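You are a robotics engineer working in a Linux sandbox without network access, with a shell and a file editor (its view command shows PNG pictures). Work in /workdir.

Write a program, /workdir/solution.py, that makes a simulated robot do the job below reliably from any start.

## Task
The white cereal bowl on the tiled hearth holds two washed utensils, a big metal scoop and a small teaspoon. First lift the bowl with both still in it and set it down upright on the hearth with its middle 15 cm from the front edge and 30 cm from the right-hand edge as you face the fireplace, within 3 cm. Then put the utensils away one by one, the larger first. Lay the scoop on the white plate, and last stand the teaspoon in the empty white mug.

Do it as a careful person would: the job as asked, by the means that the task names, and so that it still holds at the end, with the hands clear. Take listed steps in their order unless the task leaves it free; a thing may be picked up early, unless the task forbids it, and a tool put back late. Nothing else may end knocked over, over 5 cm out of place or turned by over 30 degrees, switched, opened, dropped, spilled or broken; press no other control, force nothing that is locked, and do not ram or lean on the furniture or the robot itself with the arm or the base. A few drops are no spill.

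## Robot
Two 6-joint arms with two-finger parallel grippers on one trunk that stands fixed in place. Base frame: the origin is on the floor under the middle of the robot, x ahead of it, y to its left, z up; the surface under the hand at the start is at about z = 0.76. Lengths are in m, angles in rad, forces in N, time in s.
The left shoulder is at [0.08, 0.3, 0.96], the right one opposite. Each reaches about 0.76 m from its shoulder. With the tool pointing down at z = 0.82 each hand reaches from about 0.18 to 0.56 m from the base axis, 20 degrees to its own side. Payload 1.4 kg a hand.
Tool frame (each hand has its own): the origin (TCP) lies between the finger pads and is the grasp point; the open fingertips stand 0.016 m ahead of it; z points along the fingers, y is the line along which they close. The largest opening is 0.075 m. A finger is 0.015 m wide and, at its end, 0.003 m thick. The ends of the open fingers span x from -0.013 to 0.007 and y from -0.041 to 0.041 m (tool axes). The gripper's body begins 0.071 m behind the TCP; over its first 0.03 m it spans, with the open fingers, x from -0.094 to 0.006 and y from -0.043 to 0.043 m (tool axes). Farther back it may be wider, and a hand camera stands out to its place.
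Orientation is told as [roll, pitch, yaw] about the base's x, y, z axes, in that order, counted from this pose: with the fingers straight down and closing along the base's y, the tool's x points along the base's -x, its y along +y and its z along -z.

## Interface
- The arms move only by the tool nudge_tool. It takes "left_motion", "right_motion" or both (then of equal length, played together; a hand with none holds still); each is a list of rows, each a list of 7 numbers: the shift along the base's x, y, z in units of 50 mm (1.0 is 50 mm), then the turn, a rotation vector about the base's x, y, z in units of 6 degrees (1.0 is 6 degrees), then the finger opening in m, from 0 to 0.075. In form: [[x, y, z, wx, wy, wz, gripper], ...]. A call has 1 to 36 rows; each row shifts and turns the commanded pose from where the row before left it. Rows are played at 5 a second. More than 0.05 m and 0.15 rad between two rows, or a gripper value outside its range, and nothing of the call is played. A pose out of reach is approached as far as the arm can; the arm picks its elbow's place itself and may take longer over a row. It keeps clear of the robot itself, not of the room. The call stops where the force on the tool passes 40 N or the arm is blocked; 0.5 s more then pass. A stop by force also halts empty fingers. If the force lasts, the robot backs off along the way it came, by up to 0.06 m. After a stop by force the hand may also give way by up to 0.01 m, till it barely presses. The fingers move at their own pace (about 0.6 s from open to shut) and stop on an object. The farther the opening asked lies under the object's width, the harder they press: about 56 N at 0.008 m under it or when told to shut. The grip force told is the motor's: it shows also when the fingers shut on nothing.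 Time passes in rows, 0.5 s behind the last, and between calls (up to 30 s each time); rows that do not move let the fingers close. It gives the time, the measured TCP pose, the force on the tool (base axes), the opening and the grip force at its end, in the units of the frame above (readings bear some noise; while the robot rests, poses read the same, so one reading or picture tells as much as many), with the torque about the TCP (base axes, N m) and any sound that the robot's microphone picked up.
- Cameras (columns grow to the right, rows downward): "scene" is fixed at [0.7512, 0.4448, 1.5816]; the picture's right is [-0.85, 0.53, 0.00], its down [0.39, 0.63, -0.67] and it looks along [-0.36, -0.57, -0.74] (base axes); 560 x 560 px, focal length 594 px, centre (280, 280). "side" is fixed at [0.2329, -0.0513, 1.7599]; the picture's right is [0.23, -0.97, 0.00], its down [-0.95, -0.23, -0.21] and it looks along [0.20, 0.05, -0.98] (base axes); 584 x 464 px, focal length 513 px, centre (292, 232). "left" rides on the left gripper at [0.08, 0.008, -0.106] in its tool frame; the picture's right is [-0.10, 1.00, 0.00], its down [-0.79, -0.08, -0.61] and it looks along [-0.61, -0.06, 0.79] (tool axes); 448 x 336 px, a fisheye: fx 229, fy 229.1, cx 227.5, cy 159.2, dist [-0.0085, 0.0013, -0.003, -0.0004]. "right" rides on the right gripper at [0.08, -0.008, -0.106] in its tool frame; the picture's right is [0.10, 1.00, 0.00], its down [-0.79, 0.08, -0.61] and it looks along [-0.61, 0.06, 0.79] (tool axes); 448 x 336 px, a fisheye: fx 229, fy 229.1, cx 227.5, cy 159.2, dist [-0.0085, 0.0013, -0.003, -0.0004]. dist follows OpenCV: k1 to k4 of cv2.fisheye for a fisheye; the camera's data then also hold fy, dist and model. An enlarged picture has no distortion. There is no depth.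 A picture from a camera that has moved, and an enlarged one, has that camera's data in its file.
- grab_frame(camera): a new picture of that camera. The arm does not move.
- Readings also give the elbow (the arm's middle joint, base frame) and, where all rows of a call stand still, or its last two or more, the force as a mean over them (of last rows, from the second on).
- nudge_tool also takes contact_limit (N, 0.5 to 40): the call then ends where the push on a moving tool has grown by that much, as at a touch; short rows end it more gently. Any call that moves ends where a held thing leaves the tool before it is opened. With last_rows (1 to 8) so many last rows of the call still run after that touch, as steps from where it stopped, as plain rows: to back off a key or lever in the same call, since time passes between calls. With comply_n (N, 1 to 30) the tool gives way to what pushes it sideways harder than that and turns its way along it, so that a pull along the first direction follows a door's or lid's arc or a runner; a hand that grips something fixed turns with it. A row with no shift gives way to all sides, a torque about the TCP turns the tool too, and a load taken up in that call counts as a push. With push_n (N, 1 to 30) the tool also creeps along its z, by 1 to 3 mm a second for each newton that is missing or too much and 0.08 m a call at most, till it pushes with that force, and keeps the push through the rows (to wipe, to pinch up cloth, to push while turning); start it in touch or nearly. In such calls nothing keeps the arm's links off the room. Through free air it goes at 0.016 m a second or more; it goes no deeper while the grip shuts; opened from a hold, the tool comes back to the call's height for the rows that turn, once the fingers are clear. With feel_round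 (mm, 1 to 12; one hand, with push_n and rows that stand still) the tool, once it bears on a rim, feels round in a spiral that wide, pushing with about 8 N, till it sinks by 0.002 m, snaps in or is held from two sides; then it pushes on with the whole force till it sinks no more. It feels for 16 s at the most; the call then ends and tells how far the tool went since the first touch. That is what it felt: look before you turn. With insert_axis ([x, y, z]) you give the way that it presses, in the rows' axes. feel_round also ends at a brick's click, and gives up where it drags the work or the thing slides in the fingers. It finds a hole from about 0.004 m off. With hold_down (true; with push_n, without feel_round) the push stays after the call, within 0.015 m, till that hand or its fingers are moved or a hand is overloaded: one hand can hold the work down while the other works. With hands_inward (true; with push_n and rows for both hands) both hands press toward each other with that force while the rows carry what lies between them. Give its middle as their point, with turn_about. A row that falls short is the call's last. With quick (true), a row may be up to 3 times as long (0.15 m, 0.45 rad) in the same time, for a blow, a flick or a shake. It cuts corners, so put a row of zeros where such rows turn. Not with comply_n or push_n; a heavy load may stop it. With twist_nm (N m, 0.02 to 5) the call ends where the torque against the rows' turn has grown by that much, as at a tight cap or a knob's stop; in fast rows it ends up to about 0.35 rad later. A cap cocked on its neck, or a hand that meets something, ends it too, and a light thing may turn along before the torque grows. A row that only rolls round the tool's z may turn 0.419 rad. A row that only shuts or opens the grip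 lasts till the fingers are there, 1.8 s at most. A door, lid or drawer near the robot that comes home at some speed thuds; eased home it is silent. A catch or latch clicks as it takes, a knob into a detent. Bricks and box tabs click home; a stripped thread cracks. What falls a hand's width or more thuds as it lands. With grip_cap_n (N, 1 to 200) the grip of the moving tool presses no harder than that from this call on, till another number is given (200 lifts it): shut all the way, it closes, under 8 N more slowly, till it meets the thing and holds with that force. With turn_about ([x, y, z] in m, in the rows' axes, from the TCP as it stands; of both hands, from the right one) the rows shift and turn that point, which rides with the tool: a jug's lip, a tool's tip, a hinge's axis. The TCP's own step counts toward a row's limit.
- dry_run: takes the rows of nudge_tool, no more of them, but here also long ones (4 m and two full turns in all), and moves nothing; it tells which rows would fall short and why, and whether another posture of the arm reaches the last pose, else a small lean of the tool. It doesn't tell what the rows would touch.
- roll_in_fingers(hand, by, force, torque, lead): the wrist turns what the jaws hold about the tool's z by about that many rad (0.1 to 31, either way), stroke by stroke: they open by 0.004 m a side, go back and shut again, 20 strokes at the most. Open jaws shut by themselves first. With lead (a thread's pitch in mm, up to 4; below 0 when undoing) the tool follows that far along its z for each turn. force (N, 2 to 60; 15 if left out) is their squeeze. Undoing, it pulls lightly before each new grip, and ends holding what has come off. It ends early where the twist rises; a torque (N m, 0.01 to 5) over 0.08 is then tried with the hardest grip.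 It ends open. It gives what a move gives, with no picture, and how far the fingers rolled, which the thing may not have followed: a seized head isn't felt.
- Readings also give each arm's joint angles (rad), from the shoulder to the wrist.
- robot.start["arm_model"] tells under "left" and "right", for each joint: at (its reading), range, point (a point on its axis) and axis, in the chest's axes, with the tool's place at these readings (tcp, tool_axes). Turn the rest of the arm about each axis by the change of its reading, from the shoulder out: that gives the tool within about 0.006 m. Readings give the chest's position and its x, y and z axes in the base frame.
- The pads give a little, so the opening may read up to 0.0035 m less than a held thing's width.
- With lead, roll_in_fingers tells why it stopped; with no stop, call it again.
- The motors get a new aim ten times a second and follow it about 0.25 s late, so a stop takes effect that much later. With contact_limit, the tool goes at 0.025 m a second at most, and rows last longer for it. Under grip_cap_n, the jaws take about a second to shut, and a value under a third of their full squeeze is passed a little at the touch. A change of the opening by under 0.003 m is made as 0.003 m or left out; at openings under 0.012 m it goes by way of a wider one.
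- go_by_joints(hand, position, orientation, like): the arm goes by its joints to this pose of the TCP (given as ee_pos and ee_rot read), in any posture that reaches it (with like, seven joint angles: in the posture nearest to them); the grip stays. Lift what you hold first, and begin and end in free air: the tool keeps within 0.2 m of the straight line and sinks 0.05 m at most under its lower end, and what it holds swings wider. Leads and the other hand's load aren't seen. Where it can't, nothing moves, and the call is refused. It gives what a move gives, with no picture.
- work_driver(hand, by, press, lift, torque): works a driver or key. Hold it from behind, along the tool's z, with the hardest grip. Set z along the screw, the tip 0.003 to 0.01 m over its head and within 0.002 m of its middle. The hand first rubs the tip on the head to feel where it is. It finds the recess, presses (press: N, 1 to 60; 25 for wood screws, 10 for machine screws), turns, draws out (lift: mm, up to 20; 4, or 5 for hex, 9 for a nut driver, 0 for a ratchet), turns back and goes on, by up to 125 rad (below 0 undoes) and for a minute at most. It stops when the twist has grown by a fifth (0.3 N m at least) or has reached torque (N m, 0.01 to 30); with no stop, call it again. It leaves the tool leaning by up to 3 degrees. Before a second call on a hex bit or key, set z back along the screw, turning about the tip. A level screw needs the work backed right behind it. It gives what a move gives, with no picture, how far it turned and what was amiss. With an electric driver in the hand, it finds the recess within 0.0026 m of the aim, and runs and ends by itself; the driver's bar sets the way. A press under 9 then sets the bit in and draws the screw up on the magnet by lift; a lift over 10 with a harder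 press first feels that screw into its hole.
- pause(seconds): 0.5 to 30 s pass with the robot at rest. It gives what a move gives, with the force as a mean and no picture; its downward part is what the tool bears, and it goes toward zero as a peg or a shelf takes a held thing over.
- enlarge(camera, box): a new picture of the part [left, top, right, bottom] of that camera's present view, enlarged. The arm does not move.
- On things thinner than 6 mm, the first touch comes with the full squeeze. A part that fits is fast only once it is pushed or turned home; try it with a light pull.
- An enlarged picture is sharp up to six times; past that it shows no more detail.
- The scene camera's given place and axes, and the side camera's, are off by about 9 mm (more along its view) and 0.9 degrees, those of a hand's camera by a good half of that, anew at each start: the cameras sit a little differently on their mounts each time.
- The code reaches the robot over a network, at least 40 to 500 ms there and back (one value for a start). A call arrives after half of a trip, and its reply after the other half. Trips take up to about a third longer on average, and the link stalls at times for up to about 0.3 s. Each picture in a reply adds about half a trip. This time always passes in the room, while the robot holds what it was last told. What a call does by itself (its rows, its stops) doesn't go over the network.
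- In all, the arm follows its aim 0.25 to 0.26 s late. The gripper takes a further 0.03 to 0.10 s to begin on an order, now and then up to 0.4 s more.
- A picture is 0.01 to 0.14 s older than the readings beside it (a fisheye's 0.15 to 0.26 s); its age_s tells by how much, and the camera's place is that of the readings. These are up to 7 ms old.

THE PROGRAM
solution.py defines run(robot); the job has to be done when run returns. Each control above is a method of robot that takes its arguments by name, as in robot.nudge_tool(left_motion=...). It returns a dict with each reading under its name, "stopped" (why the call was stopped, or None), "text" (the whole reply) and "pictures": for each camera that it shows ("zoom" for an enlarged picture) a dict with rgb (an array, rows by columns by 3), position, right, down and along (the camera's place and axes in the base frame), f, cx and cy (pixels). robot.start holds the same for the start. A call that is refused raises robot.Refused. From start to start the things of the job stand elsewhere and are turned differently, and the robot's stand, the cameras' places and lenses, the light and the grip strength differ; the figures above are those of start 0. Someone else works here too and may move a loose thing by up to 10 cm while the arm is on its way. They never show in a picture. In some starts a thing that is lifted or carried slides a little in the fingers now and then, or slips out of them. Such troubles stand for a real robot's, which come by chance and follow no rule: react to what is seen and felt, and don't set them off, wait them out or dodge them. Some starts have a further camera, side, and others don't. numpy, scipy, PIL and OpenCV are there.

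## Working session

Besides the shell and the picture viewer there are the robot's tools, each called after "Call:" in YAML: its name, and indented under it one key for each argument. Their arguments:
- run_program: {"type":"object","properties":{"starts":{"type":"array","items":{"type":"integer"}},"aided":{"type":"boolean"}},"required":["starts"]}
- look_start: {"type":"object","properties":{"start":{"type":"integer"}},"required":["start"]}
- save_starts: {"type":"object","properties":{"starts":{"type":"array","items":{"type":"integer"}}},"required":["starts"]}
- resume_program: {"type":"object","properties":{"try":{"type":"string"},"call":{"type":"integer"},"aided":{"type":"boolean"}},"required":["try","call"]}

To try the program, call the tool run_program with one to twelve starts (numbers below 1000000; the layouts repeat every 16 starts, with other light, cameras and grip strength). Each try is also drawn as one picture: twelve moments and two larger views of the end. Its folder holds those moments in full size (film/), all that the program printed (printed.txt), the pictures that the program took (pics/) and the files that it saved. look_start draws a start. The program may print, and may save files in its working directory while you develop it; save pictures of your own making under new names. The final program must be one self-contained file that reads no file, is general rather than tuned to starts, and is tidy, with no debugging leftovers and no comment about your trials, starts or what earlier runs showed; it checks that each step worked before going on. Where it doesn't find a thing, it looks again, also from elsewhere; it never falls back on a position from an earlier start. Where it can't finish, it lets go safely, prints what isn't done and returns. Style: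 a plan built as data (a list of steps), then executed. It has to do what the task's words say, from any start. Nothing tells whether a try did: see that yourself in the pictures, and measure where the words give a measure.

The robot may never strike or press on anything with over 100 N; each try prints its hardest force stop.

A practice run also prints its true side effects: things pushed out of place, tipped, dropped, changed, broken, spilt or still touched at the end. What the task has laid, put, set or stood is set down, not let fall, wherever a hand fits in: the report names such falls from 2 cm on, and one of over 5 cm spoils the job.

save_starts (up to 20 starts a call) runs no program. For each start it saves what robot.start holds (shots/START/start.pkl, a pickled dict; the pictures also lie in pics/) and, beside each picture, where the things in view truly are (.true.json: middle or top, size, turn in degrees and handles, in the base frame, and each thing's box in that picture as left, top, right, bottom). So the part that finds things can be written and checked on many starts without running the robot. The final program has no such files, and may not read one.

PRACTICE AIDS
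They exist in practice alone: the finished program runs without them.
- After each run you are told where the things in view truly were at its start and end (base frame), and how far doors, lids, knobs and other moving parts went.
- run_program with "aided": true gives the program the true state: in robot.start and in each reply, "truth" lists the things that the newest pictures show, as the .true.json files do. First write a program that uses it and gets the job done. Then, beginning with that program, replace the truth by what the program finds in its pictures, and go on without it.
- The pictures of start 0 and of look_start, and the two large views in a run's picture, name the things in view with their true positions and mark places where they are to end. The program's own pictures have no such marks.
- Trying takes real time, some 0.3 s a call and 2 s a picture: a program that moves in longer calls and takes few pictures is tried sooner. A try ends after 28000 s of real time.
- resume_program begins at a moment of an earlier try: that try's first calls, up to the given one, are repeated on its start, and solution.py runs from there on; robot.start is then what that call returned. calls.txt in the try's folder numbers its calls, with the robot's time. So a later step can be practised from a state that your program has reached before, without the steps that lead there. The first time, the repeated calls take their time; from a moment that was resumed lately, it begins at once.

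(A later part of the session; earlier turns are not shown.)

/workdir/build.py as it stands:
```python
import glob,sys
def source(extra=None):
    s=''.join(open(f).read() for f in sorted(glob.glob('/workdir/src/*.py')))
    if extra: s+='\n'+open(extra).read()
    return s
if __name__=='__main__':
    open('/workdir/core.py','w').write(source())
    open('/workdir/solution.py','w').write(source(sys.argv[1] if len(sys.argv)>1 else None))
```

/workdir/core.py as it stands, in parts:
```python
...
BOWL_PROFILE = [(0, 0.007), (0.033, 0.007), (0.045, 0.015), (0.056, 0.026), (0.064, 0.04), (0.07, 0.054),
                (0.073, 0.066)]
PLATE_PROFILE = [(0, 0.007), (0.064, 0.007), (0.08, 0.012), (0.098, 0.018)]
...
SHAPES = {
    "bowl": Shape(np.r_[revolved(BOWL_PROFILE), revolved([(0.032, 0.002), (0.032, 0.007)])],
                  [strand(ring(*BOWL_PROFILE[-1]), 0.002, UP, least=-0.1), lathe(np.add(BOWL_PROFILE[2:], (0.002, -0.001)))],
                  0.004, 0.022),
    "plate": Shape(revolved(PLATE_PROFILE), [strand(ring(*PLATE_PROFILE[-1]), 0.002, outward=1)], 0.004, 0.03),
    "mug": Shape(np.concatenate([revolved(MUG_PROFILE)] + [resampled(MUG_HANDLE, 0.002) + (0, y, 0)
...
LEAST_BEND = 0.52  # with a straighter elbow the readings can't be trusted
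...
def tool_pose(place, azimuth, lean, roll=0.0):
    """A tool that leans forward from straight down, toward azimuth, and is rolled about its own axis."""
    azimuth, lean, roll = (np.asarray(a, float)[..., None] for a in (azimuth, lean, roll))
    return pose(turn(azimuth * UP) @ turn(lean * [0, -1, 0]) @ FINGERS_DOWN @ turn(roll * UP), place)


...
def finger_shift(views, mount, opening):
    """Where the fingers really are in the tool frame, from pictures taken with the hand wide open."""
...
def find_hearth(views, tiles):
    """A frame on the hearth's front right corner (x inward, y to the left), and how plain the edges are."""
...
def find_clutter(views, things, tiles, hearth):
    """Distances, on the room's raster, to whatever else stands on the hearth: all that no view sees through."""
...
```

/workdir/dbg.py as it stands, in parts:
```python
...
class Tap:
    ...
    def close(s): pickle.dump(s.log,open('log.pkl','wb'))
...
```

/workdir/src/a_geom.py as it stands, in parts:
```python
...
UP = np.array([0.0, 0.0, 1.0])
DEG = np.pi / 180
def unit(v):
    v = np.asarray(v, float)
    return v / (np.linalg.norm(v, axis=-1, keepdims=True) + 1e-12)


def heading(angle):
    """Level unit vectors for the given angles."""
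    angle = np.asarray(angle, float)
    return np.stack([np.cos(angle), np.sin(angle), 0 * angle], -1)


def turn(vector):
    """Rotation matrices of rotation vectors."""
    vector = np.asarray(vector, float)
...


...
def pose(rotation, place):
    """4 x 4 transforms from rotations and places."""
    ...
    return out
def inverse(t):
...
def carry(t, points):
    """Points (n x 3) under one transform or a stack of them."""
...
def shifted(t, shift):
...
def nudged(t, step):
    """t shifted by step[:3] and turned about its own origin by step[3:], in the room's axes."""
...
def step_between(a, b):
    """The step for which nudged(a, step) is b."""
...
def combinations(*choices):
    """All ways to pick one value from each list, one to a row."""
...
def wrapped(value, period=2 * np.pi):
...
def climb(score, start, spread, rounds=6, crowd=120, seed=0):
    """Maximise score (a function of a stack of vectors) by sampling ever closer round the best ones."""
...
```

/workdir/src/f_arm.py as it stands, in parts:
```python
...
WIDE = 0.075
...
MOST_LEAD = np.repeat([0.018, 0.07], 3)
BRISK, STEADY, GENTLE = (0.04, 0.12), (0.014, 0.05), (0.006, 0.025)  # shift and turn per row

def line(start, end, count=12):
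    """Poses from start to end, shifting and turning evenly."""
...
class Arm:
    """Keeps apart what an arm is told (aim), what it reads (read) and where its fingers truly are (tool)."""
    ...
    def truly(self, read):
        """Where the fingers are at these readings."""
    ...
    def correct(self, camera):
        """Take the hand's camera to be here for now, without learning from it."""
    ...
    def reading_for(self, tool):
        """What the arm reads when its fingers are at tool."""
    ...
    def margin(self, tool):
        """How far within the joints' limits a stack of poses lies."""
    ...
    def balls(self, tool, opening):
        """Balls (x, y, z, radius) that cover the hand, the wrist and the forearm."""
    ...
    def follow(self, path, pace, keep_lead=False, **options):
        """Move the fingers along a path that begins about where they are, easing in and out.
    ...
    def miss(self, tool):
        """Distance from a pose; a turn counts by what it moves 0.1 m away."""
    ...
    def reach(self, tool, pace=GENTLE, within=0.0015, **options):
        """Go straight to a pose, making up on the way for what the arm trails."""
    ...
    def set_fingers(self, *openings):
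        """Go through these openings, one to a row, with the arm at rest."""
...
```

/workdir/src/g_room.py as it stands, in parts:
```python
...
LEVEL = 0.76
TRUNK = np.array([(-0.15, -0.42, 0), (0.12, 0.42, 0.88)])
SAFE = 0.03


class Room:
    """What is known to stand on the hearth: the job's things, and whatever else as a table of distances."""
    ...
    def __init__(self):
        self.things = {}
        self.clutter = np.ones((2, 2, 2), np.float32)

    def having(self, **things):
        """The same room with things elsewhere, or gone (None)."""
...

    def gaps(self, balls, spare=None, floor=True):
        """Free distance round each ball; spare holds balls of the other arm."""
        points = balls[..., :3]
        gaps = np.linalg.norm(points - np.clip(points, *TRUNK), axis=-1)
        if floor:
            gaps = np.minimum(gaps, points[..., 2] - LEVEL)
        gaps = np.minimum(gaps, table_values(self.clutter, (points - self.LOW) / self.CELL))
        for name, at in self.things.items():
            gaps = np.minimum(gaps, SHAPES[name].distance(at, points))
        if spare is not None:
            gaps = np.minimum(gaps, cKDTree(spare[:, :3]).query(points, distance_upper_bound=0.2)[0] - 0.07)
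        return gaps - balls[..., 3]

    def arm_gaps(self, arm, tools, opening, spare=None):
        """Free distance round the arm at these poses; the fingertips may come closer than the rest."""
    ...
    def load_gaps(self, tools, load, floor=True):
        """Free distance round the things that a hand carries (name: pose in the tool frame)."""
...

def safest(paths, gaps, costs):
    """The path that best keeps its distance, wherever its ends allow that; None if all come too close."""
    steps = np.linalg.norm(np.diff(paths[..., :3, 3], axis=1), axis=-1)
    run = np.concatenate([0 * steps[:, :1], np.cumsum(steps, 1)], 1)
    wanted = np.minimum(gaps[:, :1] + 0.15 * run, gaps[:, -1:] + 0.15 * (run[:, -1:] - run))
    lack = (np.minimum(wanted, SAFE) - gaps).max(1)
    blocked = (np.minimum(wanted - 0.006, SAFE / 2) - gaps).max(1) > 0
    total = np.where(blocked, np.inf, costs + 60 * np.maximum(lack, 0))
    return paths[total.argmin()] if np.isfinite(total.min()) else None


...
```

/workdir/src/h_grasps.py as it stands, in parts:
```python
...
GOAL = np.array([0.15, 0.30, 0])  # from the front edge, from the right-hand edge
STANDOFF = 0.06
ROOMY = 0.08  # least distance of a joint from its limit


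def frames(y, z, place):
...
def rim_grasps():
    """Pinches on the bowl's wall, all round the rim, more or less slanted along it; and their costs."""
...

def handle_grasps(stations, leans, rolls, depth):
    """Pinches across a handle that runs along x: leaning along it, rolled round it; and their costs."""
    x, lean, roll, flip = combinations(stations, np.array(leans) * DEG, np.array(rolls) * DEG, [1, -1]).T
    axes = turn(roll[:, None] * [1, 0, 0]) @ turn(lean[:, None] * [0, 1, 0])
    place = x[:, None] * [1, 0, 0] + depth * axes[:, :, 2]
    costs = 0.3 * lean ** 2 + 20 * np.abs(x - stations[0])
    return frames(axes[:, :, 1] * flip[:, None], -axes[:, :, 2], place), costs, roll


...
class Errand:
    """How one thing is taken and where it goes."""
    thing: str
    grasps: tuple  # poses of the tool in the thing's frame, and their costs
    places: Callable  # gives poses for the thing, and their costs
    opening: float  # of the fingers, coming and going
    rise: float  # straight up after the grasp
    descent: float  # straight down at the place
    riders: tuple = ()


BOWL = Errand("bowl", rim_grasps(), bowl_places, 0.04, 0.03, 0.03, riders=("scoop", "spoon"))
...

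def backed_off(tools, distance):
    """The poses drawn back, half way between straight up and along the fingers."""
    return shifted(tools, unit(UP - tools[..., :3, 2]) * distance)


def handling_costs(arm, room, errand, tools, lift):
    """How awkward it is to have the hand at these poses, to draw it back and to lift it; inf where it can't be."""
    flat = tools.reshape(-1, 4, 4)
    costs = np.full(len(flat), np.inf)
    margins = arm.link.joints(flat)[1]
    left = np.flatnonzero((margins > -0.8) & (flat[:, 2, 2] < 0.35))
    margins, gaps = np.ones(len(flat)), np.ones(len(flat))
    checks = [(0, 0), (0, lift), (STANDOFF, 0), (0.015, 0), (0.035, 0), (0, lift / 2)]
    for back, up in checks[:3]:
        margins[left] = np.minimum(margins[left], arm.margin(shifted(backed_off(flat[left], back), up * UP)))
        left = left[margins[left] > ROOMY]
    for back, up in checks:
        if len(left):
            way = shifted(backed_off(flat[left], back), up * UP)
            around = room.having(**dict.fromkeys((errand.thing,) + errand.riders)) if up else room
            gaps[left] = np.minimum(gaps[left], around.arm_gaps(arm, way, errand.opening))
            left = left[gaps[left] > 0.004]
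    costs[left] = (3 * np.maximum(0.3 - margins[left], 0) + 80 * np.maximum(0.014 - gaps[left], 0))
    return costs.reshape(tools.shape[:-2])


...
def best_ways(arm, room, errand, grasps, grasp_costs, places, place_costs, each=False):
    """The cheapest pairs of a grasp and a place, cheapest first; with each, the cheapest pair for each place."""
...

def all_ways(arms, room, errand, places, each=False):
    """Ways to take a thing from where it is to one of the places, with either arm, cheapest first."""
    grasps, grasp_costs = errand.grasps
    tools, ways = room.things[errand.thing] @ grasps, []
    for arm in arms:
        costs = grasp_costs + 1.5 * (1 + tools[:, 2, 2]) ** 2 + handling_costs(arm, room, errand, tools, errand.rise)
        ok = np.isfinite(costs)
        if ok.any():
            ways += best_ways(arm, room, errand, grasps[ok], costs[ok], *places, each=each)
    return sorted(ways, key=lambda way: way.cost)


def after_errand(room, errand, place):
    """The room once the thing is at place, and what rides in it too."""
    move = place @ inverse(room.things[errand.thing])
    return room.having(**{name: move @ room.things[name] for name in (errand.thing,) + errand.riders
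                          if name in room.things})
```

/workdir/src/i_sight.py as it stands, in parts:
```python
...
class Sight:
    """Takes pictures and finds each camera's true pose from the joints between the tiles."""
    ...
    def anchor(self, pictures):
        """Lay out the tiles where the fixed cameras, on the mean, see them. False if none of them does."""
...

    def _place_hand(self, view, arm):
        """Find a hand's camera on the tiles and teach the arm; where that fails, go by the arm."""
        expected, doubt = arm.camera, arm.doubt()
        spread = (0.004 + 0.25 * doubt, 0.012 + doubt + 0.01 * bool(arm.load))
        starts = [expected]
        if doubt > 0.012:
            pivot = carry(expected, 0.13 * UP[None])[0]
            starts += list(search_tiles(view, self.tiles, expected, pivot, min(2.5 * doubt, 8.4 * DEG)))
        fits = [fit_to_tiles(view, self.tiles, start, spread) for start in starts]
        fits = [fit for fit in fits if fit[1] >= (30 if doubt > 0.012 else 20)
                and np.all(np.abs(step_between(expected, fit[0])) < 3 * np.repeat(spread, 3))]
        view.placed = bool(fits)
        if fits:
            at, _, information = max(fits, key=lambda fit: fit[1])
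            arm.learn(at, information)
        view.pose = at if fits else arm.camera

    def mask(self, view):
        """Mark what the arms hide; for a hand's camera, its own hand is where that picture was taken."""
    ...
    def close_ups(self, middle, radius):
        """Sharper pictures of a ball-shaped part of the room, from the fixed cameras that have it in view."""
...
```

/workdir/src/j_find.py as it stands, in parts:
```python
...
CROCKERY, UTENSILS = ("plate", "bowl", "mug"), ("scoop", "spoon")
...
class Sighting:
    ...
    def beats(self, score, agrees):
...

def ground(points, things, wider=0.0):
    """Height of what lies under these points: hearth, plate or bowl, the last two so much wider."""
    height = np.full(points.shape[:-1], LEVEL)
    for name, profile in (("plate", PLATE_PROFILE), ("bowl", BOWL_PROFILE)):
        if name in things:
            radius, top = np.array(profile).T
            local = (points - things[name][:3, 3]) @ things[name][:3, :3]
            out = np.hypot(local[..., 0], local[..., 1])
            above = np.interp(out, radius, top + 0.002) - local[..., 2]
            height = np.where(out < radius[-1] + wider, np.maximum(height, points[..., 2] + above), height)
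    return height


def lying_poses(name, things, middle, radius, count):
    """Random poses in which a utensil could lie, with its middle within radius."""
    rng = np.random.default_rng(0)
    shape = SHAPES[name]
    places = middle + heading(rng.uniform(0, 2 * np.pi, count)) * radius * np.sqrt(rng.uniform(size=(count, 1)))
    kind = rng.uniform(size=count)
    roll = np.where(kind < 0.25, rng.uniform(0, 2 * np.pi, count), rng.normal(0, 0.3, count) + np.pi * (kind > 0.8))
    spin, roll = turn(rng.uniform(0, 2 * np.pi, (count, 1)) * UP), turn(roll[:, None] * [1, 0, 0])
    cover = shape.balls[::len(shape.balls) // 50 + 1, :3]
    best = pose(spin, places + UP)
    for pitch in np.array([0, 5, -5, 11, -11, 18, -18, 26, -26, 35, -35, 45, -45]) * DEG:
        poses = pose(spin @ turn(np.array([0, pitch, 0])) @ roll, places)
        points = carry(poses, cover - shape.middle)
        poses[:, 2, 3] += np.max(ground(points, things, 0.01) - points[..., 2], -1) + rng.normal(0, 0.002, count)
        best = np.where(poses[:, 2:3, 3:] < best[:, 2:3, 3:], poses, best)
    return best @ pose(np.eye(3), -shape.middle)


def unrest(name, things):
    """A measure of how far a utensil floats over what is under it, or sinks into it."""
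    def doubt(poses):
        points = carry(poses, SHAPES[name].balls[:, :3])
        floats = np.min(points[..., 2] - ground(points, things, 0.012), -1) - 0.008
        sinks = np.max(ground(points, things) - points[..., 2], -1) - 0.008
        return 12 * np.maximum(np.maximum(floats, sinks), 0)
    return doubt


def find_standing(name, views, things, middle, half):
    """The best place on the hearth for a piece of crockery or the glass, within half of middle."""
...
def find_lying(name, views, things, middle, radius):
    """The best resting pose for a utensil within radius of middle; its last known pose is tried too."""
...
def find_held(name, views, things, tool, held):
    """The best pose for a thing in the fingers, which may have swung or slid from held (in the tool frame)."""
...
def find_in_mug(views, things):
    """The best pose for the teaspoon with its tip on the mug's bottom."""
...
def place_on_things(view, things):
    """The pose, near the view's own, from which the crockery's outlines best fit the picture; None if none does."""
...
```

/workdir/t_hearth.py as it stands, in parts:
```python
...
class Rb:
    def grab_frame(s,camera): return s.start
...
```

```bash
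cd /workdir && python - <<'E'
def sub(f,*pairs):
    s=open(f).read()
    for a,b in pairs:
        assert a in s,(f,a)
        s=s.replace(a,b)
    open(f,'w').write(s)
# ---- room / routes
s=open('src/g_room.py').read()
s=s[:s.index('def safest')]+'''def ground(points, things, wider=0.0):
    """Height of what lies under these points: hearth, plate or bowl, the last two so much wider."""
    height = np.full(points.shape[:-1], LEVEL)
    for name, profile in (("plate", PLATE_PROFILE), ("bowl", BOWL_PROFILE)):
        if name in things:
            radius, top = np.array(profile).T
            local = (points - things[name][:3, 3]) @ things[name][:3, :3]
            out = np.hypot(local[..., 0], local[..., 1])
            above = np.interp(out, radius, top + 0.002) - local[..., 2]
            height = np.where(out < radius[-1] + wider, np.maximum(height, points[..., 2] + above), height)
    return height


def path_risks(paths, gaps):
    """How badly paths keep their distance, wherever their ends allow it; BARRED or more if they come too close."""
    steps = np.linalg.norm(np.diff(paths[..., :3, 3], axis=1), axis=-1)
    run = np.concatenate([0 * steps[:, :1], np.cumsum(steps, 1)], 1)
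    wanted = np.minimum(gaps[:, :1] + 0.15 * run, gaps[:, -1:] + 0.15 * (run[:, -1:] - run))
    lack = np.maximum(np.minimum(wanted, SAFE) - gaps, 0).max(1)
    return 60 * lack + 3000 * lack ** 2 + BARRED * (np.minimum(wanted - 0.006, SAFE / 2) > gaps).any(1)


def free_route(arm, room, start, end, load, spare):
    """A path on which the joints run evenly from start to end, with a detour if need be; and its cost."""
    first, last = arm.link.joints(arm.reading_for(np.array([start, end])))[0]
    low = np.minimum.reduce([arm.link.low + 0.08, first, last])
    high = np.maximum.reduce([arm.link.high - 0.08, first, last])
    share = np.linspace(0, 1, 31)[:, None]
    rng = np.random.default_rng(0)
    best = None, np.inf
    for size in (0.25, 0.5, 0.9, 0.5, 0.9):
        detours = size * rng.normal(size=(60, 2, 1, 6)) * rng.uniform(0, 1, (60, 1, 1, 1)) * [0.5, 1, 1, 1, 1, 0.7]
        detours[:12] = 0
        detours[:12, 0, 0, 1] = -size * np.linspace(0, 1.5, 12)
        joints = np.clip(first + share * (last - first) + detours[:, 0] * np.sin(np.pi * share) ** 0.8
                         + 0.4 * detours[:, 1] * np.sin(2 * np.pi * share), low, high)
        reads = arm.link.tool(joints)
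        paths = arm.truly(reads)
        gaps = np.minimum(room.arm_gaps(arm, paths, arm.opening, spare), room.load_gaps(paths, load))
        astray = np.abs(arm.link.joints(reads)[0] - joints).max((1, 2)) > 0.05
        astray |= joints[..., 2].min(1) < min(LEAST_BEND, first[2], last[2]) - 0.05
        costs = path_risks(paths, gaps) + np.linalg.norm(detours, axis=(1, 3))[:, 0] + BARRED * astray
        best = min(best, (paths[costs.argmin()], costs.min()), key=lambda pair: pair[1])
        if best[1] < 2 * size:
            break
    return best


def level_route(arm, room, start, end, load, spare):
    """A path that keeps the bowl level, as low and straight as the room allows; and its cost."""
    middle = pose(np.eye(3), load["bowl"][:3, 3])
    share = np.linspace(0, 1, 31)[:, None]
    travel = np.clip((share - 0.07) / 0.86, 0, 1)
    once, twice, axes = np.sin(np.pi * travel), np.sin(2 * np.pi * travel), np.eye(6)
    bends = np.array([np.clip(np.minimum(share, 1 - share) / 0.2, 0, 1) * axes[2], once * axes[0], once * axes[1],
                      once * axes[5], twice * axes[0], twice * axes[1]])
    whole = step_between(start @ middle, end @ middle)

    def paths_for(detours, way):
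        steps = travel * way + np.tensordot(np.c_[np.abs(detours[:, 0]), detours[:, 1:]], bends, 1)
        return nudged(start @ middle, steps) @ inverse(middle)

    def costs_of(detours, way):
        paths = paths_for(detours, way)
        margins = arm.margin(paths)
        short = min(0.05, margins[0, 0] - 0.03, margins[0, -1] - 0.03) - margins.min(1)
        short = np.maximum(short, np.abs(np.diff(arm.link.joints(paths)[0], axis=1)).max((1, 2)) - 0.5)
        costs, ok = 2 * BARRED + short, short < 0
        if ok.any():
            gaps = np.minimum(room.arm_gaps(arm, paths[ok], 0.01, spare), room.load_gaps(paths[ok], load, floor=False))
            costs[ok] = path_risks(paths[ok], gaps)
        return costs + np.abs(detours) @ [15, 1.5, 1.5, 0.3, 2, 2]

    rough = combinations([0, 0.04, 0.08], [-0.12, -0.06, 0, 0.06], [-0.1, -0.05, 0, 0.05, 0.1], [-0.6, 0, 0.6], 0, 0)
    best = None, np.inf
    for way in [whole, whole - 2 * np.pi * np.sign(whole[5]) * axes[5]][:1 + (abs(whole[5]) > 2.2)]:
        detour, top = climb(lambda detours: -costs_of(detours, way), rough[costs_of(rough, way).argmin()],
                            [0.015, 0.02, 0.02, 0.25, 0.015, 0.015], rounds=3, crowd=48)
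        best = min(best, (paths_for(detour[None], way)[0], -top), key=lambda pair: pair[1])
    return best
'''
s=s.replace('SAFE = 0.03\n','SAFE = 0.03  # distance to keep on the way\nBARRED = 20  # the cost of what must not be done\n')
open('src/g_room.py','w').write(s)
s=open('src/j_find.py').read()
s=s[:s.index('def ground(')]+s[s.index('def lying_poses'):]
open('src/j_find.py','w').write(s)

# ---- grasps
s=open('src/h_grasps.py').read()
s=s[:s.index('def handle_grasps')]+'''def handle_grasps(stations, leans, rolls, shallow):
    """Pinches across a handle that runs along x, leaning along it and rolled round it; their costs and rolls.

    The shallow ones, with the very fingertips, are for a handle that lies close over something.
    """
    choices = combinations(stations, np.array(leans) * DEG, np.array(rolls) * DEG, [1, -1], [0, shallow])
    x, lean, roll, flip, back = choices[(choices[:, 4] == 0) | (np.abs(choices[:, 1]) < 45 * DEG)].T
    axes = turn(roll[:, None] * [1, 0, 0]) @ turn(lean[:, None] * [0, 1, 0])
    place = x[:, None] * [1, 0, 0] + back[:, None] * axes[:, :, 2]
    costs = 0.3 * lean ** 2 + 20 * np.abs(x - stations[0]) + 120 * back
    return frames(axes[:, :, 1] * flip[:, None], -axes[:, :, 2], place), costs, roll


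def scoop_grasps():
    grasps, costs, roll = handle_grasps([0.045, 0.055, 0.065], range(-60, 71, 10), range(-180, 180, 15), 0.008)
    return grasps, costs + 0.2 * np.minimum(np.abs(roll), 1.5)


def spoon_grasps():
    rolls = [r + side for side in (0, 180) for r in range(-45, 46, 15)]
    grasps, costs, roll = handle_grasps([-0.045, -0.035, -0.053], range(-70, 71, 10), rolls, 0.0125)
    return shifted(grasps, 0.003 * UP), costs + 2 * np.sin(roll) ** 2


SPINS = np.arange(-180, 180, 15) * DEG


def rested(poses, name, things):
    """The poses moved up or down till the thing just touches what is under it."""
    points = carry(poses, SHAPES[name].surface[::7])
    others = {other: at for other, at in things.items() if other != name}
    return shifted(poses, (ground(points, others, 0.003) - points[..., 2]).max(-1)[..., None] * UP)


def laid(name, room, support, dips, offsets):
    """A utensil, hollow up, on a piece of crockery: with any heading, dipping and set off along its x."""
    spin, dip, offset = combinations(SPINS, np.array(dips) * DEG, offsets).T
    poses = pose(turn(spin[:, None] * UP) @ turn(dip[:, None] * [0, 1, 0]),
                 room.things[support][:3, 3] + heading(spin) * offset[:, None])
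    return rested(poses, name, room.things), 8 * (dip - dip[0]) ** 2 + 10 * np.abs(offset - offset[0])


def bowl_at_goal(room):
    return room.hearth @ pose(turn(SPINS[:, None] * UP), GOAL), np.zeros(len(SPINS))


def scoop_on_plate(room):
    return laid("scoop", room, "plate", [0, -6, -14], [0.045, 0.03])


def scoop_in_bowl(room):
    return laid("scoop", room, "bowl", [0, -6], [0.045])


def spoon_in_bowl(room):
    return laid("spoon", room, "bowl", [27], [-0.022])


def spoon_in_mug(room):
    """The teaspoon standing on its tip, upright or leaning toward the rim."""
    spin, lean, toward = combinations(SPINS, [0, 14 * DEG], np.arange(0, 360, 60) * DEG).T
    keep = (lean > 0) | (toward == 0)
    spin, lean, toward = spin[keep], lean[keep], toward[keep]
    axes = turn(heading(toward) * lean[:, None]) @ turn(spin[:, None] * UP) @ turn(np.array([0, np.pi / 2, 0]))
    return pose(axes, room.things["mug"][:3, 3] + 0.046 * UP - axes[:, :, 0] * 0.033), 2 * lean


def free_places(room, name):
    """Clear places on the hearth, the best of them where both arms get at them."""
    x, y, spin = combinations(np.arange(0.35, 0.8, 0.05), np.arange(-0.4, 0.41, 0.05), SPINS[::2]).T
    poses = rested(pose(turn(spin[:, None] * UP), np.c_[x, y, 0 * x]), name, {})
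    inside = carry(inverse(room.hearth) @ poses, SHAPES[name].balls[:, :3])[..., :2].min((1, 2)) > 0.02
    gaps = room.having(**{name: None}).load_gaps(poses, {name: np.eye(4)}, floor=False)
    costs = 3 * np.hypot(x - 0.5, y) + 30 * np.maximum(0.05 - gaps, 0) + BARRED * (~inside | (gaps < 0.012))
    best = np.argsort(costs)[:min(200, np.sum(costs < BARRED))]
    return poses[best], costs[best]


@dataclass
class Errand:
    """How one thing is taken and where it goes."""
    thing: str
    grasps: tuple  # poses of the tool in the thing's frame, and their costs
    places: Callable  # gives poses for the thing in a room, and their costs
    opening: float  # of the fingers, coming and going
    thinnest: float  # fingers that shut farther than this are empty
    rise: float  # straight up after the grasp
    descent: float  # straight down at the place
    riders: tuple = ()

    def aside(self):
        """The same thing, put down wherever there is room."""
        return replace(self, places=lambda room: free_places(room, self.thing), descent=0.03)


BOWL = Errand("bowl", rim_grasps(), bowl_at_goal, 0.04, 0.002, 0.03, 0.03, riders=("scoop", "spoon"))
SCOOP = Errand("scoop", scoop_grasps(), scoop_on_plate, 0.045, 0.008, 0.045, 0.04)
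SPOON = Errand("spoon", spoon_grasps(), spoon_in_mug, 0.03, -1, 0.045, 0.105)


'''+s[s.index('def backed_off'):s.index('def all_ways')]+'''def apart(a, b):
    """How far poses lie apart; a turn counts by what it moves 0.1 m away."""
    step = step_between(a, b)
    return np.linalg.norm(step[..., :3], axis=-1) + 0.1 * np.linalg.norm(step[..., 3:], axis=-1)


def all_ways(arms, room, errand, places=None, each=False, near=None):
    """Ways to take a thing from where it is to one of the places, cheapest first; near is a wished-for grasp."""
    grasps, grasp_costs = errand.grasps
    tools, ways = room.things[errand.thing] @ grasps, []
    places = places or errand.places(room)
    grasp_costs = grasp_costs + 1.5 * (1 + tools[:, 2, 2]) ** 2 + (0 if near is None else 25 * apart(near, tools))
    for arm in arms:
        costs = grasp_costs + handling_costs(arm, room, errand, tools, errand.rise)
        ok = np.flatnonzero(np.isfinite(costs))
        if len(ok) and len(places[0]):
            ways += best_ways(arm, room, errand, grasps[ok], costs[ok], *places, each=each)
    return sorted(ways, key=lambda way: way.cost)


'''+s[s.index('def after_errand'):]+'''

def outlook(arms, room):
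    """For each heading of the bowl at its goal, how awkward it is then to get at the utensils in it."""
    costs = []
    for place in bowl_at_goal(room)[0]:
        later, cost = after_errand(room, BOWL, place), 0
        for errand in (SCOOP, SPOON):
            if errand.thing in later.things and later.within(errand.thing, "bowl"):
                ways = all_ways(arms, later, errand)
                cost += min(ways[0].cost, 6) if ways else 8
                later = later.having(**{errand.thing: None})
        costs.append(cost)
    costs = (costs + np.maximum(np.roll(costs, 1), np.roll(costs, -1))) / 2  # the utensils may shift on the way
    return np.min(costs + 3 * (SPINS != SPINS[:, None]) + np.abs(wrapped(SPINS - SPINS[:, None])), 1)
'''
s=s.replace("(3 * np.maximum(0.3 - margins[left], 0) + 80 * np.maximum(0.014 - gaps[left], 0))","3 * np.maximum(0.35 - margins[left], 0) + 80 * np.maximum(0.014 - gaps[left], 0)")
open('src/h_grasps.py','w').write(s)
sub('src/g_room.py',('''        self.things = {}
''','''        self.things, self.hearth = {}, None
'''),('''    def gaps(self, balls''','''    def middle(self, name):
        return carry(self.things[name], SHAPES[name].middle[None])[0]

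    def within(self, name, support):
        """Whether a utensil's middle is well inside the rim of a piece of crockery."""
        offset = self.middle(name) - self.things[support][:3, 3]
        return np.hypot(*offset[:2]) < {"bowl": 0.065, "plate": 0.055, "mug": 0.036}[support] and offset[2] > 0.012

    def gaps(self, balls'''))
E
cat > src/l_watch.py <<'E'

# ----------------------------------------------------------------------------- keeping track of things

# Poses of the left hand (place, azimuth, lean, roll); the right hand's are their mirror images.
RAISED = (0.42, 0.3, 0.98), 0, 0.12, 0
SURVEY = [((0.58, 0.28, 1.05), 0, 0.6, 1.8), ((0.56, 0.1, 1.05), -0.4, 0.65, -1.8)]
PARKED = (0.28, 0.55, 0.98), 0.9, 0.3, 0
LABELS = {"bowl": "bowl", "plate": "plate", "mug": "mug", "scoop": "scoop", "spoon": "teaspoon"}
# The least score and agreement of a sighting that can be believed.
CONVINCING = {"bowl": (0.07, 0.36), "plate": (0.1, 0.45), "mug": (0.12, 0.45), "glass": (0.25, 0.25),
              "scoop": (0.17, 0.48), "spoon": (0.14, 0.57)}


class Trouble(Exception):
    """Something is not as a step needs it."""


def hand_pose(arm, place, azimuth, lean, roll):
    sign = 1 if arm.side == "left" else -1
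    return tool_pose(np.multiply(place, [1, sign, 1]), sign * azimuth, lean, sign * roll)


class Watcher:
    """Finds the hearth and the things on it, and keeps the room up to date."""

    def __init__(self, robot):
        self.robot = robot
        self.arms = {side: Arm(robot, side) for side in ("left", "right")}
        self.sight, self.room = Sight(robot, self.arms), Room()

    def route(self, arm, start, end, load):
        other = next(other for other in self.arms.values() if other is not arm)
        finder = level_route if "bowl" in load else free_route
        return finder(arm, self.room.having(**dict.fromkeys(load)), start, end, load, other.balls(other.tool, WIDE))

    def travel(self, arm, tool):
        path, cost = self.route(arm, arm.tool, tool, arm.load)
        if cost >= BARRED:
            raise Trouble("there is no clear way for the arm")
        stop = arm.follow(path, STEADY if "bowl" in arm.load else EASY if arm.load else BRISK)
        if stop and not arm.load:
            raise Trouble(stop)

    def park(self, arm):
        """Take an empty hand out of the way; if it is hemmed in, straight up first."""
        home = hand_pose(arm, *PARKED)
        for _ in range(4):
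            try:
                if arm.miss(home) > 0.04:
                    self.travel(arm, home)
                return
            except Trouble:
                arm.follow(line(arm.tool, shifted(arm.tool, 0.04 * UP)), STEADY)

    def peer(self, point, turns=0):
        """A picture of a point from a hand's camera close over it, in a list; turns picks another side."""
        azimuth, lean, roll, far = combinations(SPINS[7:18], np.arange(0, 1, 0.2), np.arange(-6, 7) * 0.3, [0.22, 0.3]).T
        axes = tool_pose(np.zeros(3), azimuth, lean, roll)
        options = []
        for arm in self.arms.values():
            cameras = axes @ arm.mount
            rays = cameras[:, :3, :3] @ unit([0, -0.33, 1])
            tools = shifted(axes, point - far[:, None] * rays - cameras[:, :3, 3])
            costs = 2 * rays[:, 2] + 0.1 * np.abs(roll) + far + 0.8 * bool(turns) * rays @ heading(2.1 * turns)
            costs += BARRED * ((arm.margin(tools) < 0.15) | (self.room.arm_gaps(arm, tools, WIDE) < 0.04))
            options.append((costs.min(), tools[costs.argmin()], arm))
        cost, tool, arm = min(options, key=lambda option: option[0])
        if cost > BARRED / 2:
            return []
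        arm.opening = WIDE
        self.travel(arm, tool)
        view = self.sight.view(arm.side)
        self.park(arm)
        return [view]

    def believe(self, name, sighting):
        convincing = sighting.beats(*CONVINCING[name])
        if convincing:
            self.room = self.room.having(**{name: sighting.at})
        return convincing

    def survey(self):
        """Look over the hearth with every camera: for its corner, the crockery and whatever else is there."""
        views = []
        self.sight.anchor(self.robot.start["pictures"])
        for arm in self.arms.values():
            arm.opening = WIDE
            if arm.tool[2, 3] < RAISED[0][2] - 0.03:
                arm.follow(line(arm.tool, shifted(arm.tool, (0, 0, 0.06))), BRISK)
            self.travel(arm, hand_pose(arm, *RAISED))
            if not self.sight.fixed and not self.sight.anchor(self.sight.fresh_pictures()):
                raise Trouble("no fixed camera shows the hearth's tiles")
            own = [self.sight.view(arm.side)]
            for spot in SURVEY:
                self.travel(arm, hand_pose(arm, *spot))
                own.append(self.sight.view(arm.side))
            arm.fingers = finger_shift(own, arm.mount, arm.width)
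            views += [self.sight.mask(view) for view in own if view.placed]
            self.park(arm)
        views += self.sight.overview()
        for name in CROCKERY + ("glass",):
            for spot in [None, (0.5, 0.3), (0.65, 0), (0.5, -0.3)][:4 if name in CROCKERY else 1]:
                views += self.peer(np.r_[spot, LEVEL + 0.1]) if spot else []
                if self.believe(name, find_standing(name, views, self.room.things, (0.55, 0), 0.65)):
                    break
            if name in CROCKERY and name not in self.room.things:
                raise Trouble(f"the {name} is not to be seen")
        self.locate_utensil("scoop", self.sight.close_ups(self.room.middle("bowl"), 0.15), self.room.middle("bowl"), 0.06)
        for turns in range(3):
            hearth, plainness = find_hearth(views, self.sight.tiles)
            self.room.clutter = find_clutter(views, self.room.things, self.sight.tiles, hearth)
            if plainness.min() > 1.0:
                self.room.hearth = hearth
                return
            views += self.peer(carry(hearth, np.array([[0.12, 0.05 + 0.05 * turns, 0.05]]))[0], turns)
        raise Trouble("the hearth's edges are not plain to see")

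    def locate_crockery(self, name, views):
        """Bring a standing thing's place up to date. True if it was found, None if its place is hidden."""
        things = self.room.things
        sighting = find_standing(name, views, things, things[name][:3, 3], 0.01)
        if sighting.agrees > 0.6 and self.believe(name, sighting):
            return True
        farther = find_standing(name, views, things, things[name][:3, 3], 0.22)
        if farther.score > sighting.score + 0.05 and self.believe(name, farther):
            move = farther.at[:3, 3] - things[name][:3, 3]
            riders = [rider for rider in UTENSILS if rider in things and name in CROCKERY
                      and self.room.having(**{name: things[name]}).within(rider, name)]
            self.room = self.room.having(**{rider: shifted(things[rider], move) for rider in riders})
            return True
        return self.believe(name, sighting) or (None if sighting.seen < 0.25 else False)

    def sight_utensil(self, name, views, middle, radius):
        things = self.room.things
        sightings = [find_lying(name, views, things, middle, radius)]
        if name == "spoon" and np.linalg.norm((things["mug"][:3, 3] - middle)[:2]) < radius + 0.04:
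            sightings.append(find_in_mug(views, things))
        return max(sightings, key=lambda sighting: sighting.score)

    def locate_utensil(self, name, views, middle, radius):
        return bool(views) and self.believe(name, self.sight_utensil(name, views, middle, radius))

    def search(self, name, overview):
        """Look for a utensil that isn't plain to see where it was: round about, then from a hand."""
        last = self.room.middle(name if name in self.room.things else "bowl")
        spots = [last] + [self.room.things[other][:3, 3] for other in ("bowl", "mug", "plate")]
        for turns, spot in enumerate(spots):
            views = self.peer(spot, turns)
            if self.locate_utensil(name, views + self.sight.close_ups(spot, 0.15), spot, 0.06):
                return
            if turns == 0 or np.linalg.norm(spot - last) > 0.12:
                hint = self.sight_utensil(name, views + (self.sight.close_ups(spot, 0.32) or overview), spot, 0.25)
                spot = carry(hint.at, SHAPES[name].middle[None])[0]
                if self.locate_utensil(name, self.peer(spot) + self.sight.close_ups(spot, 0.15), spot, 0.04):
                    return
        raise Trouble(f"the {LABELS[name]} is not to be seen")

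    def take_stock(self):
        """With the hands parked, see where everything is now."""
        overview = self.sight.overview()
        if "glass" in self.room.things:
            self.locate_crockery("glass", overview)
        for name in CROCKERY:
            if not any(self.locate_crockery(name, overview + (self.peer(self.room.middle(name), turns) if turns >= 0 else []))
                       for turns in range(-1, 3)):
                raise Trouble(f"the {name} is not to be seen")
        seen_at, views = np.zeros(3), []
        for name in UTENSILS:
            middle = self.room.middle(name if name in self.room.things else "bowl")
            if np.linalg.norm(middle - seen_at) > 0.06:
                seen_at, views = middle, self.sight.close_ups(middle, 0.15)
            if not self.locate_utensil(name, views, middle, 0.05):
                if name == "spoon" and self.room.within("scoop", "bowl"):
                    continue  # it can hide under the scoop
                self.search(name, overview)
E
cat > src/m_job.py <<'E'

# ----------------------------------------------------------------------------- handling

class Worker(Watcher):
    """Runs errands: takes a thing, carries it and sets it down, looking before and after each move."""

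    def __init__(self, robot):
        super().__init__(robot)
        self.bowl_carried = False

    def choose(self, errand):
        """The best way to run an errand, or None. The bowl is turned so that its utensils can be reached later."""
        arms = self.arms.values()
        if errand is not BOWL:
            return min(all_ways(arms, self.room, errand), key=lambda way: way.cost, default=None)
        best = None
        for way in all_ways(arms, self.room, BOWL, (bowl_at_goal(self.room)[0], outlook(arms, self.room)), each=True)[:10]:
            if best and way.cost + 0.2 > best.cost:
                break
            start = self.room.things["bowl"] @ way.grasp
            ends = shifted(np.array([start, way.place @ way.grasp]), BOWL.rise * UP)
            way.cost += self.route(way.arm, *ends, self.load_of(BOWL, start))[1]
            best = min(best or way, way, key=lambda way: way.cost)
        return best

    def load_of(self, errand, tool):
        things = self.room.things
        riders = [name for name in errand.riders if name in things and self.room.within(name, errand.thing)]
        return {name: inverse(tool) @ things[name] for name in [errand.thing] + riders}

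    def look_close(self, arm, middle):
        """Pictures of a place from the fixed cameras and from the hand, which is set right by them."""
        hand = self.sight.view(arm.side)
        if not hand.placed:
            camera = place_on_things(hand, self.room.having(**dict.fromkeys(arm.load)).things)
            if camera is not None:
                hand.pose = camera
                arm.correct(camera)
        return self.sight.close_ups(middle, 0.15) + [hand]

    def take(self, errand, way):
        """Go to the thing, see that it is still there, close the fingers on it and lift it."""
        arm, name = way.arm, errand.thing
        planned = self.room.things[name] @ way.grasp
        arm.opening = errand.opening
        self.travel(arm, backed_off(planned, STANDOFF))
        views, bowl = self.look_close(arm, self.room.middle(name)), self.room.middle("bowl")
        if name == "bowl" or self.room.within(name, "bowl"):
            if self.locate_crockery("bowl", views) is False or np.linalg.norm(self.room.middle("bowl") - bowl) > 0.012:
                raise Trouble("the bowl is no longer where it was")
        if name in UTENSILS:
            sighting = self.sight_utensil(name, views, self.room.middle(name), 0.03)
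            if not self.believe(name, sighting) and sighting.seen > 0.4:
                raise Trouble(f"the {LABELS[name]} is no longer where it was")
            way = next(iter(all_ways([arm], self.room, errand, near=planned)), None)
        if way is None or apart(planned, self.room.things[name] @ way.grasp) > 0.06:
            raise Trouble(f"the {LABELS[name]} lies otherwise than it seemed to")
        grasp = self.room.things[name] @ way.grasp
        grasp = shifted(grasp, -0.002 * UP * (grasp[2, 3] < LEVEL + 0.02))  # let the tips touch the tiles
        stop = arm.reach(backed_off(grasp, STANDOFF - 0.02), within=0.004) or arm.reach(grasp, within=0.002)
        if stop or arm.miss(grasp) > 0.012:
            raise Trouble(stop or f"the fingers don't get to the {LABELS[name]}")
        arm.set_fingers(*np.arange(0.028, -0.001, -0.004).clip(0))
        if arm.width < errand.thinnest:
            raise Trouble(f"the fingers missed the {LABELS[name]}")
        arm.load, arm.bearing = self.load_of(errand, arm.tool), True
        start = arm.tool
        arm.follow(line(start, start), GENTLE)
        for share in (0.4, 1):
            arm.follow(line(arm.tool, shifted(start, share * errand.rise * UP)), GENTLE, keep_lead=share == 1)
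        return way

    def check_load(self, arm, errand):
        """See that the thing is still held, and how; returns the pictures taken for that."""
        name = errand.thing
        before = self.room.middle(name)
        self.room = self.room.having(**{name: arm.tool @ held for name, held in arm.load.items()})
        lost, views = arm.width < errand.thinnest, []
        if not lost:
            views = self.look_close(arm, self.room.middle(name))
            self.room = self.room.having(**{name: arm.tool @ held for name, held in arm.load.items()})
            sighting = find_held(name, views, self.room.things, arm.tool, arm.load[name])
            if sighting.beats(*CONVINCING[name]):
                self.room = after_errand(self.room, replace(errand, riders=tuple(arm.load)), sighting.at)
                arm.load = {name: inverse(arm.tool) @ self.room.things[name] for name in arm.load}
            elif name == "spoon":
                lying = find_lying(name, views + self.sight.close_ups(before, 0.15), self.room.having(spoon=None).things, before, 0.08)
                lost = lying.score > sighting.score + 0.15 and self.believe(name, lying)
        if lost:
            self.drop_load(arm, name)
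            raise Trouble(f"the {LABELS[name]} is out of the fingers")
        return views

    def drop_load(self, arm, name):
        """The hand is empty: reckon that the thing lies under it, till it is seen again."""
        at = self.room.things[name]
        at = pose(turn(np.arctan2(at[1, 0], at[0, 0]) * UP), at[:3, 3]) if name == "bowl" else at
        self.room = after_errand(self.room, replace(BOWL, thing=name, riders=tuple(arm.load)), rested(at, name, self.room.things))
        arm.load, arm.bearing = {}, False

    def bring(self, errand, arm, wished):
        """Carry what the hand holds to the errand's place, if may be with the tool as wished, and set it down."""
        name = errand.thing
        for _ in range(5):
            views = self.check_load(arm, errand) + self.sight.overview()
            for other in self.room.things.keys() - {name, *UTENSILS}:
                if self.locate_crockery(other, views) is False and other in CROCKERY:
                    raise Trouble(f"the {other} is no longer where it was")
            grasp = inverse(arm.load[name])
            places, costs = errand.places(self.room.having(**dict.fromkeys(arm.load)))
            costs = costs + (0 if wished is None else (60 if name == "bowl" else 25) * apart(wished, places @ grasp))
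            ways = best_ways(arm, self.room, replace(errand, riders=tuple(arm.load), roomy=0.0), grasp[None], 0, places, costs)
            if not ways:
                raise Trouble(f"the {LABELS[name]} can't be put down as it is held")
            wished = ways[0].place @ grasp
            above = shifted(wished, errand.descent * UP)
            if arm.miss(above) < 0.03:
                return self.set_down(errand, arm, wished)
            self.travel(arm, above)
        raise Trouble(f"the {LABELS[name]} doesn't get to its place")

    def set_down(self, errand, arm, tool):
        """Lower the load till it rests, hand its weight over, let go and draw back."""
        stop = arm.reach(shifted(tool, 0.85 * errand.descent * UP), within=0.004)
        stop = stop or arm.reach(shifted(tool, 0.002 * UP), within=0.003)
        if arm.width < errand.thinnest or arm.miss(tool) > 0.018:
            raise Trouble(stop or f"the {LABELS[errand.thing]} doesn't get down")
        arm.bearing = False
        arm.follow(line(arm.tool, tool), GENTLE)
        self.let_go(errand, arm)

    def let_go(self, errand, arm):
        if arm.load:
            self.room = self.room.having(**{name: arm.tool @ held for name, held in arm.load.items()})
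            if errand.thing == "bowl":
                self.drop_load(arm, "bowl")
        arm.load, arm.bearing = {}, False
        arm.set_fingers(*np.minimum(arm.width + np.array([0.004, 0.008, 1]), errand.opening))
        arm.follow(line(arm.tool, backed_off(arm.tool, STANDOFF)), STEADY)

    def unburden(self, errand, arm):
        """After trouble, put down whatever the hand still holds, and draw back."""
        try:
            if arm.load:
                arm.reach(shifted(arm.tool, 0.02 * UP), within=0.01)
                return self.bring(errand.aside(), arm, None)
        except Trouble:
            if arm.load:
                held = arm.load[errand.thing]
                arm.bearing = False
                arm.follow(line(arm.tool, rested(arm.tool @ held, errand.thing, self.room.things) @ inverse(held)), GENTLE)
        self.let_go(errand, arm)

    def run_errand(self, errand):
        """Run an errand. Where no grasp suits both ends, first turn the bowl or put the thing somewhere handier."""
        in_bowl = errand.thing in UTENSILS and self.room.within(errand.thing, "bowl")
        way = self.choose(errand)
        if way is None and in_bowl and self.bowl_turns < 2:
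            self.bowl_turns += 1
            errand, way = BOWL, self.choose(BOWL)
        if way is None:
            errand = errand.aside()
            way = self.choose(errand)
        if way is None:
            raise Trouble(f"neither hand can take the {LABELS[errand.thing]}")
        try:
            way = self.take(errand, way)
            self.bring(errand, way.arm, way.place @ way.grasp)
            self.bowl_carried |= errand is BOWL
        except Trouble:
            self.unburden(errand, way.arm)
            raise
        finally:
            self.park(way.arm)

    def holds(self, name, support):
        return name not in self.room.things and support == "bowl" or self.room.within(name, support)

    def bowl_is_placed(self):
        off = carry(inverse(self.room.hearth), self.room.middle("bowl")[None])[0] - GOAL
        return self.bowl_carried and np.hypot(*off[:2]) < 0.02


# ----------------------------------------------------------------------------- the plan

@dataclass
class Step:
    words: str
    errand: Errand
    is_done: Callable


PLAN = [
    Step("have the teaspoon in the bowl", replace(SPOON, places=spoon_in_bowl, descent=0.05),
         lambda worker: worker.bowl_carried or worker.holds("spoon", "bowl")),
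    Step("have the scoop in the bowl", replace(SCOOP, places=scoop_in_bowl),
         lambda worker: worker.bowl_carried or worker.holds("scoop", "bowl")),
    Step("set the bowl down at its place", BOWL, Worker.bowl_is_placed),
    Step("lay the scoop on the plate", SCOOP, lambda worker: worker.holds("scoop", "plate")),
    Step("stand the teaspoon in the mug", SPOON, lambda worker: worker.holds("spoon", "mug")),
]
MOST_ROUNDS = 12


def run(robot):
    """Look, do the first step that isn't done, and so on till all are."""
    worker, left = Worker(robot), PLAN
    for rounds in range(MOST_ROUNDS + 1):
        try:
            if worker.room.hearth is None:
                worker.survey()
            worker.take_stock()
            left = [step for step in PLAN if not step.is_done(worker)]
            if not left or rounds == MOST_ROUNDS:
                break
            worker.run_errand(left[0].errand)
        except Trouble as trouble:
            print(f"Trouble: {trouble}.")
    print("Not done: " + "; ".join(step.words for step in left) + "." if left else "All done.")
E
python - <<'E'
def sub(f,*pairs):
    s=open(f).read()
    for a,b in pairs:
        assert a in s,(f,a)
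        s=s.replace(a,b)
    open(f,'w').write(s)
import os; os.chdir('/workdir')
sub('src/m_job.py',('self.bowl_carried = False','self.bowl_carried, self.bowl_turns = False, 0'))
sub('src/f_arm.py',('BRISK, STEADY, GENTLE = (0.04, 0.12), (0.014, 0.05), (0.006, 0.025)','BRISK, EASY, STEADY, GENTLE = (0.04, 0.12), (0.025, 0.08), (0.014, 0.05), (0.006, 0.025)'))
sub('src/h_grasps.py',('ROOMY = 0.08  # least distance of a joint from its limit\n',''),('margins[left] > ROOMY','margins[left] > errand.roomy'),('    riders: tuple = ()\n','    riders: tuple = ()\n    roomy: float = 0.08  # least distance of a joint from its limit\n'))
sub('src/i_sight.py',('    def _place_hand','''    def fresh_pictures(self):
        names = self.robot.start["pictures"].keys() - self.arms.keys()
        return {name: self.robot.grab_frame(camera=name)["pictures"][name] for name in names}

    def _place_hand'''))
E
python build.py && python -c "import core"
```

```text
(no output)
```

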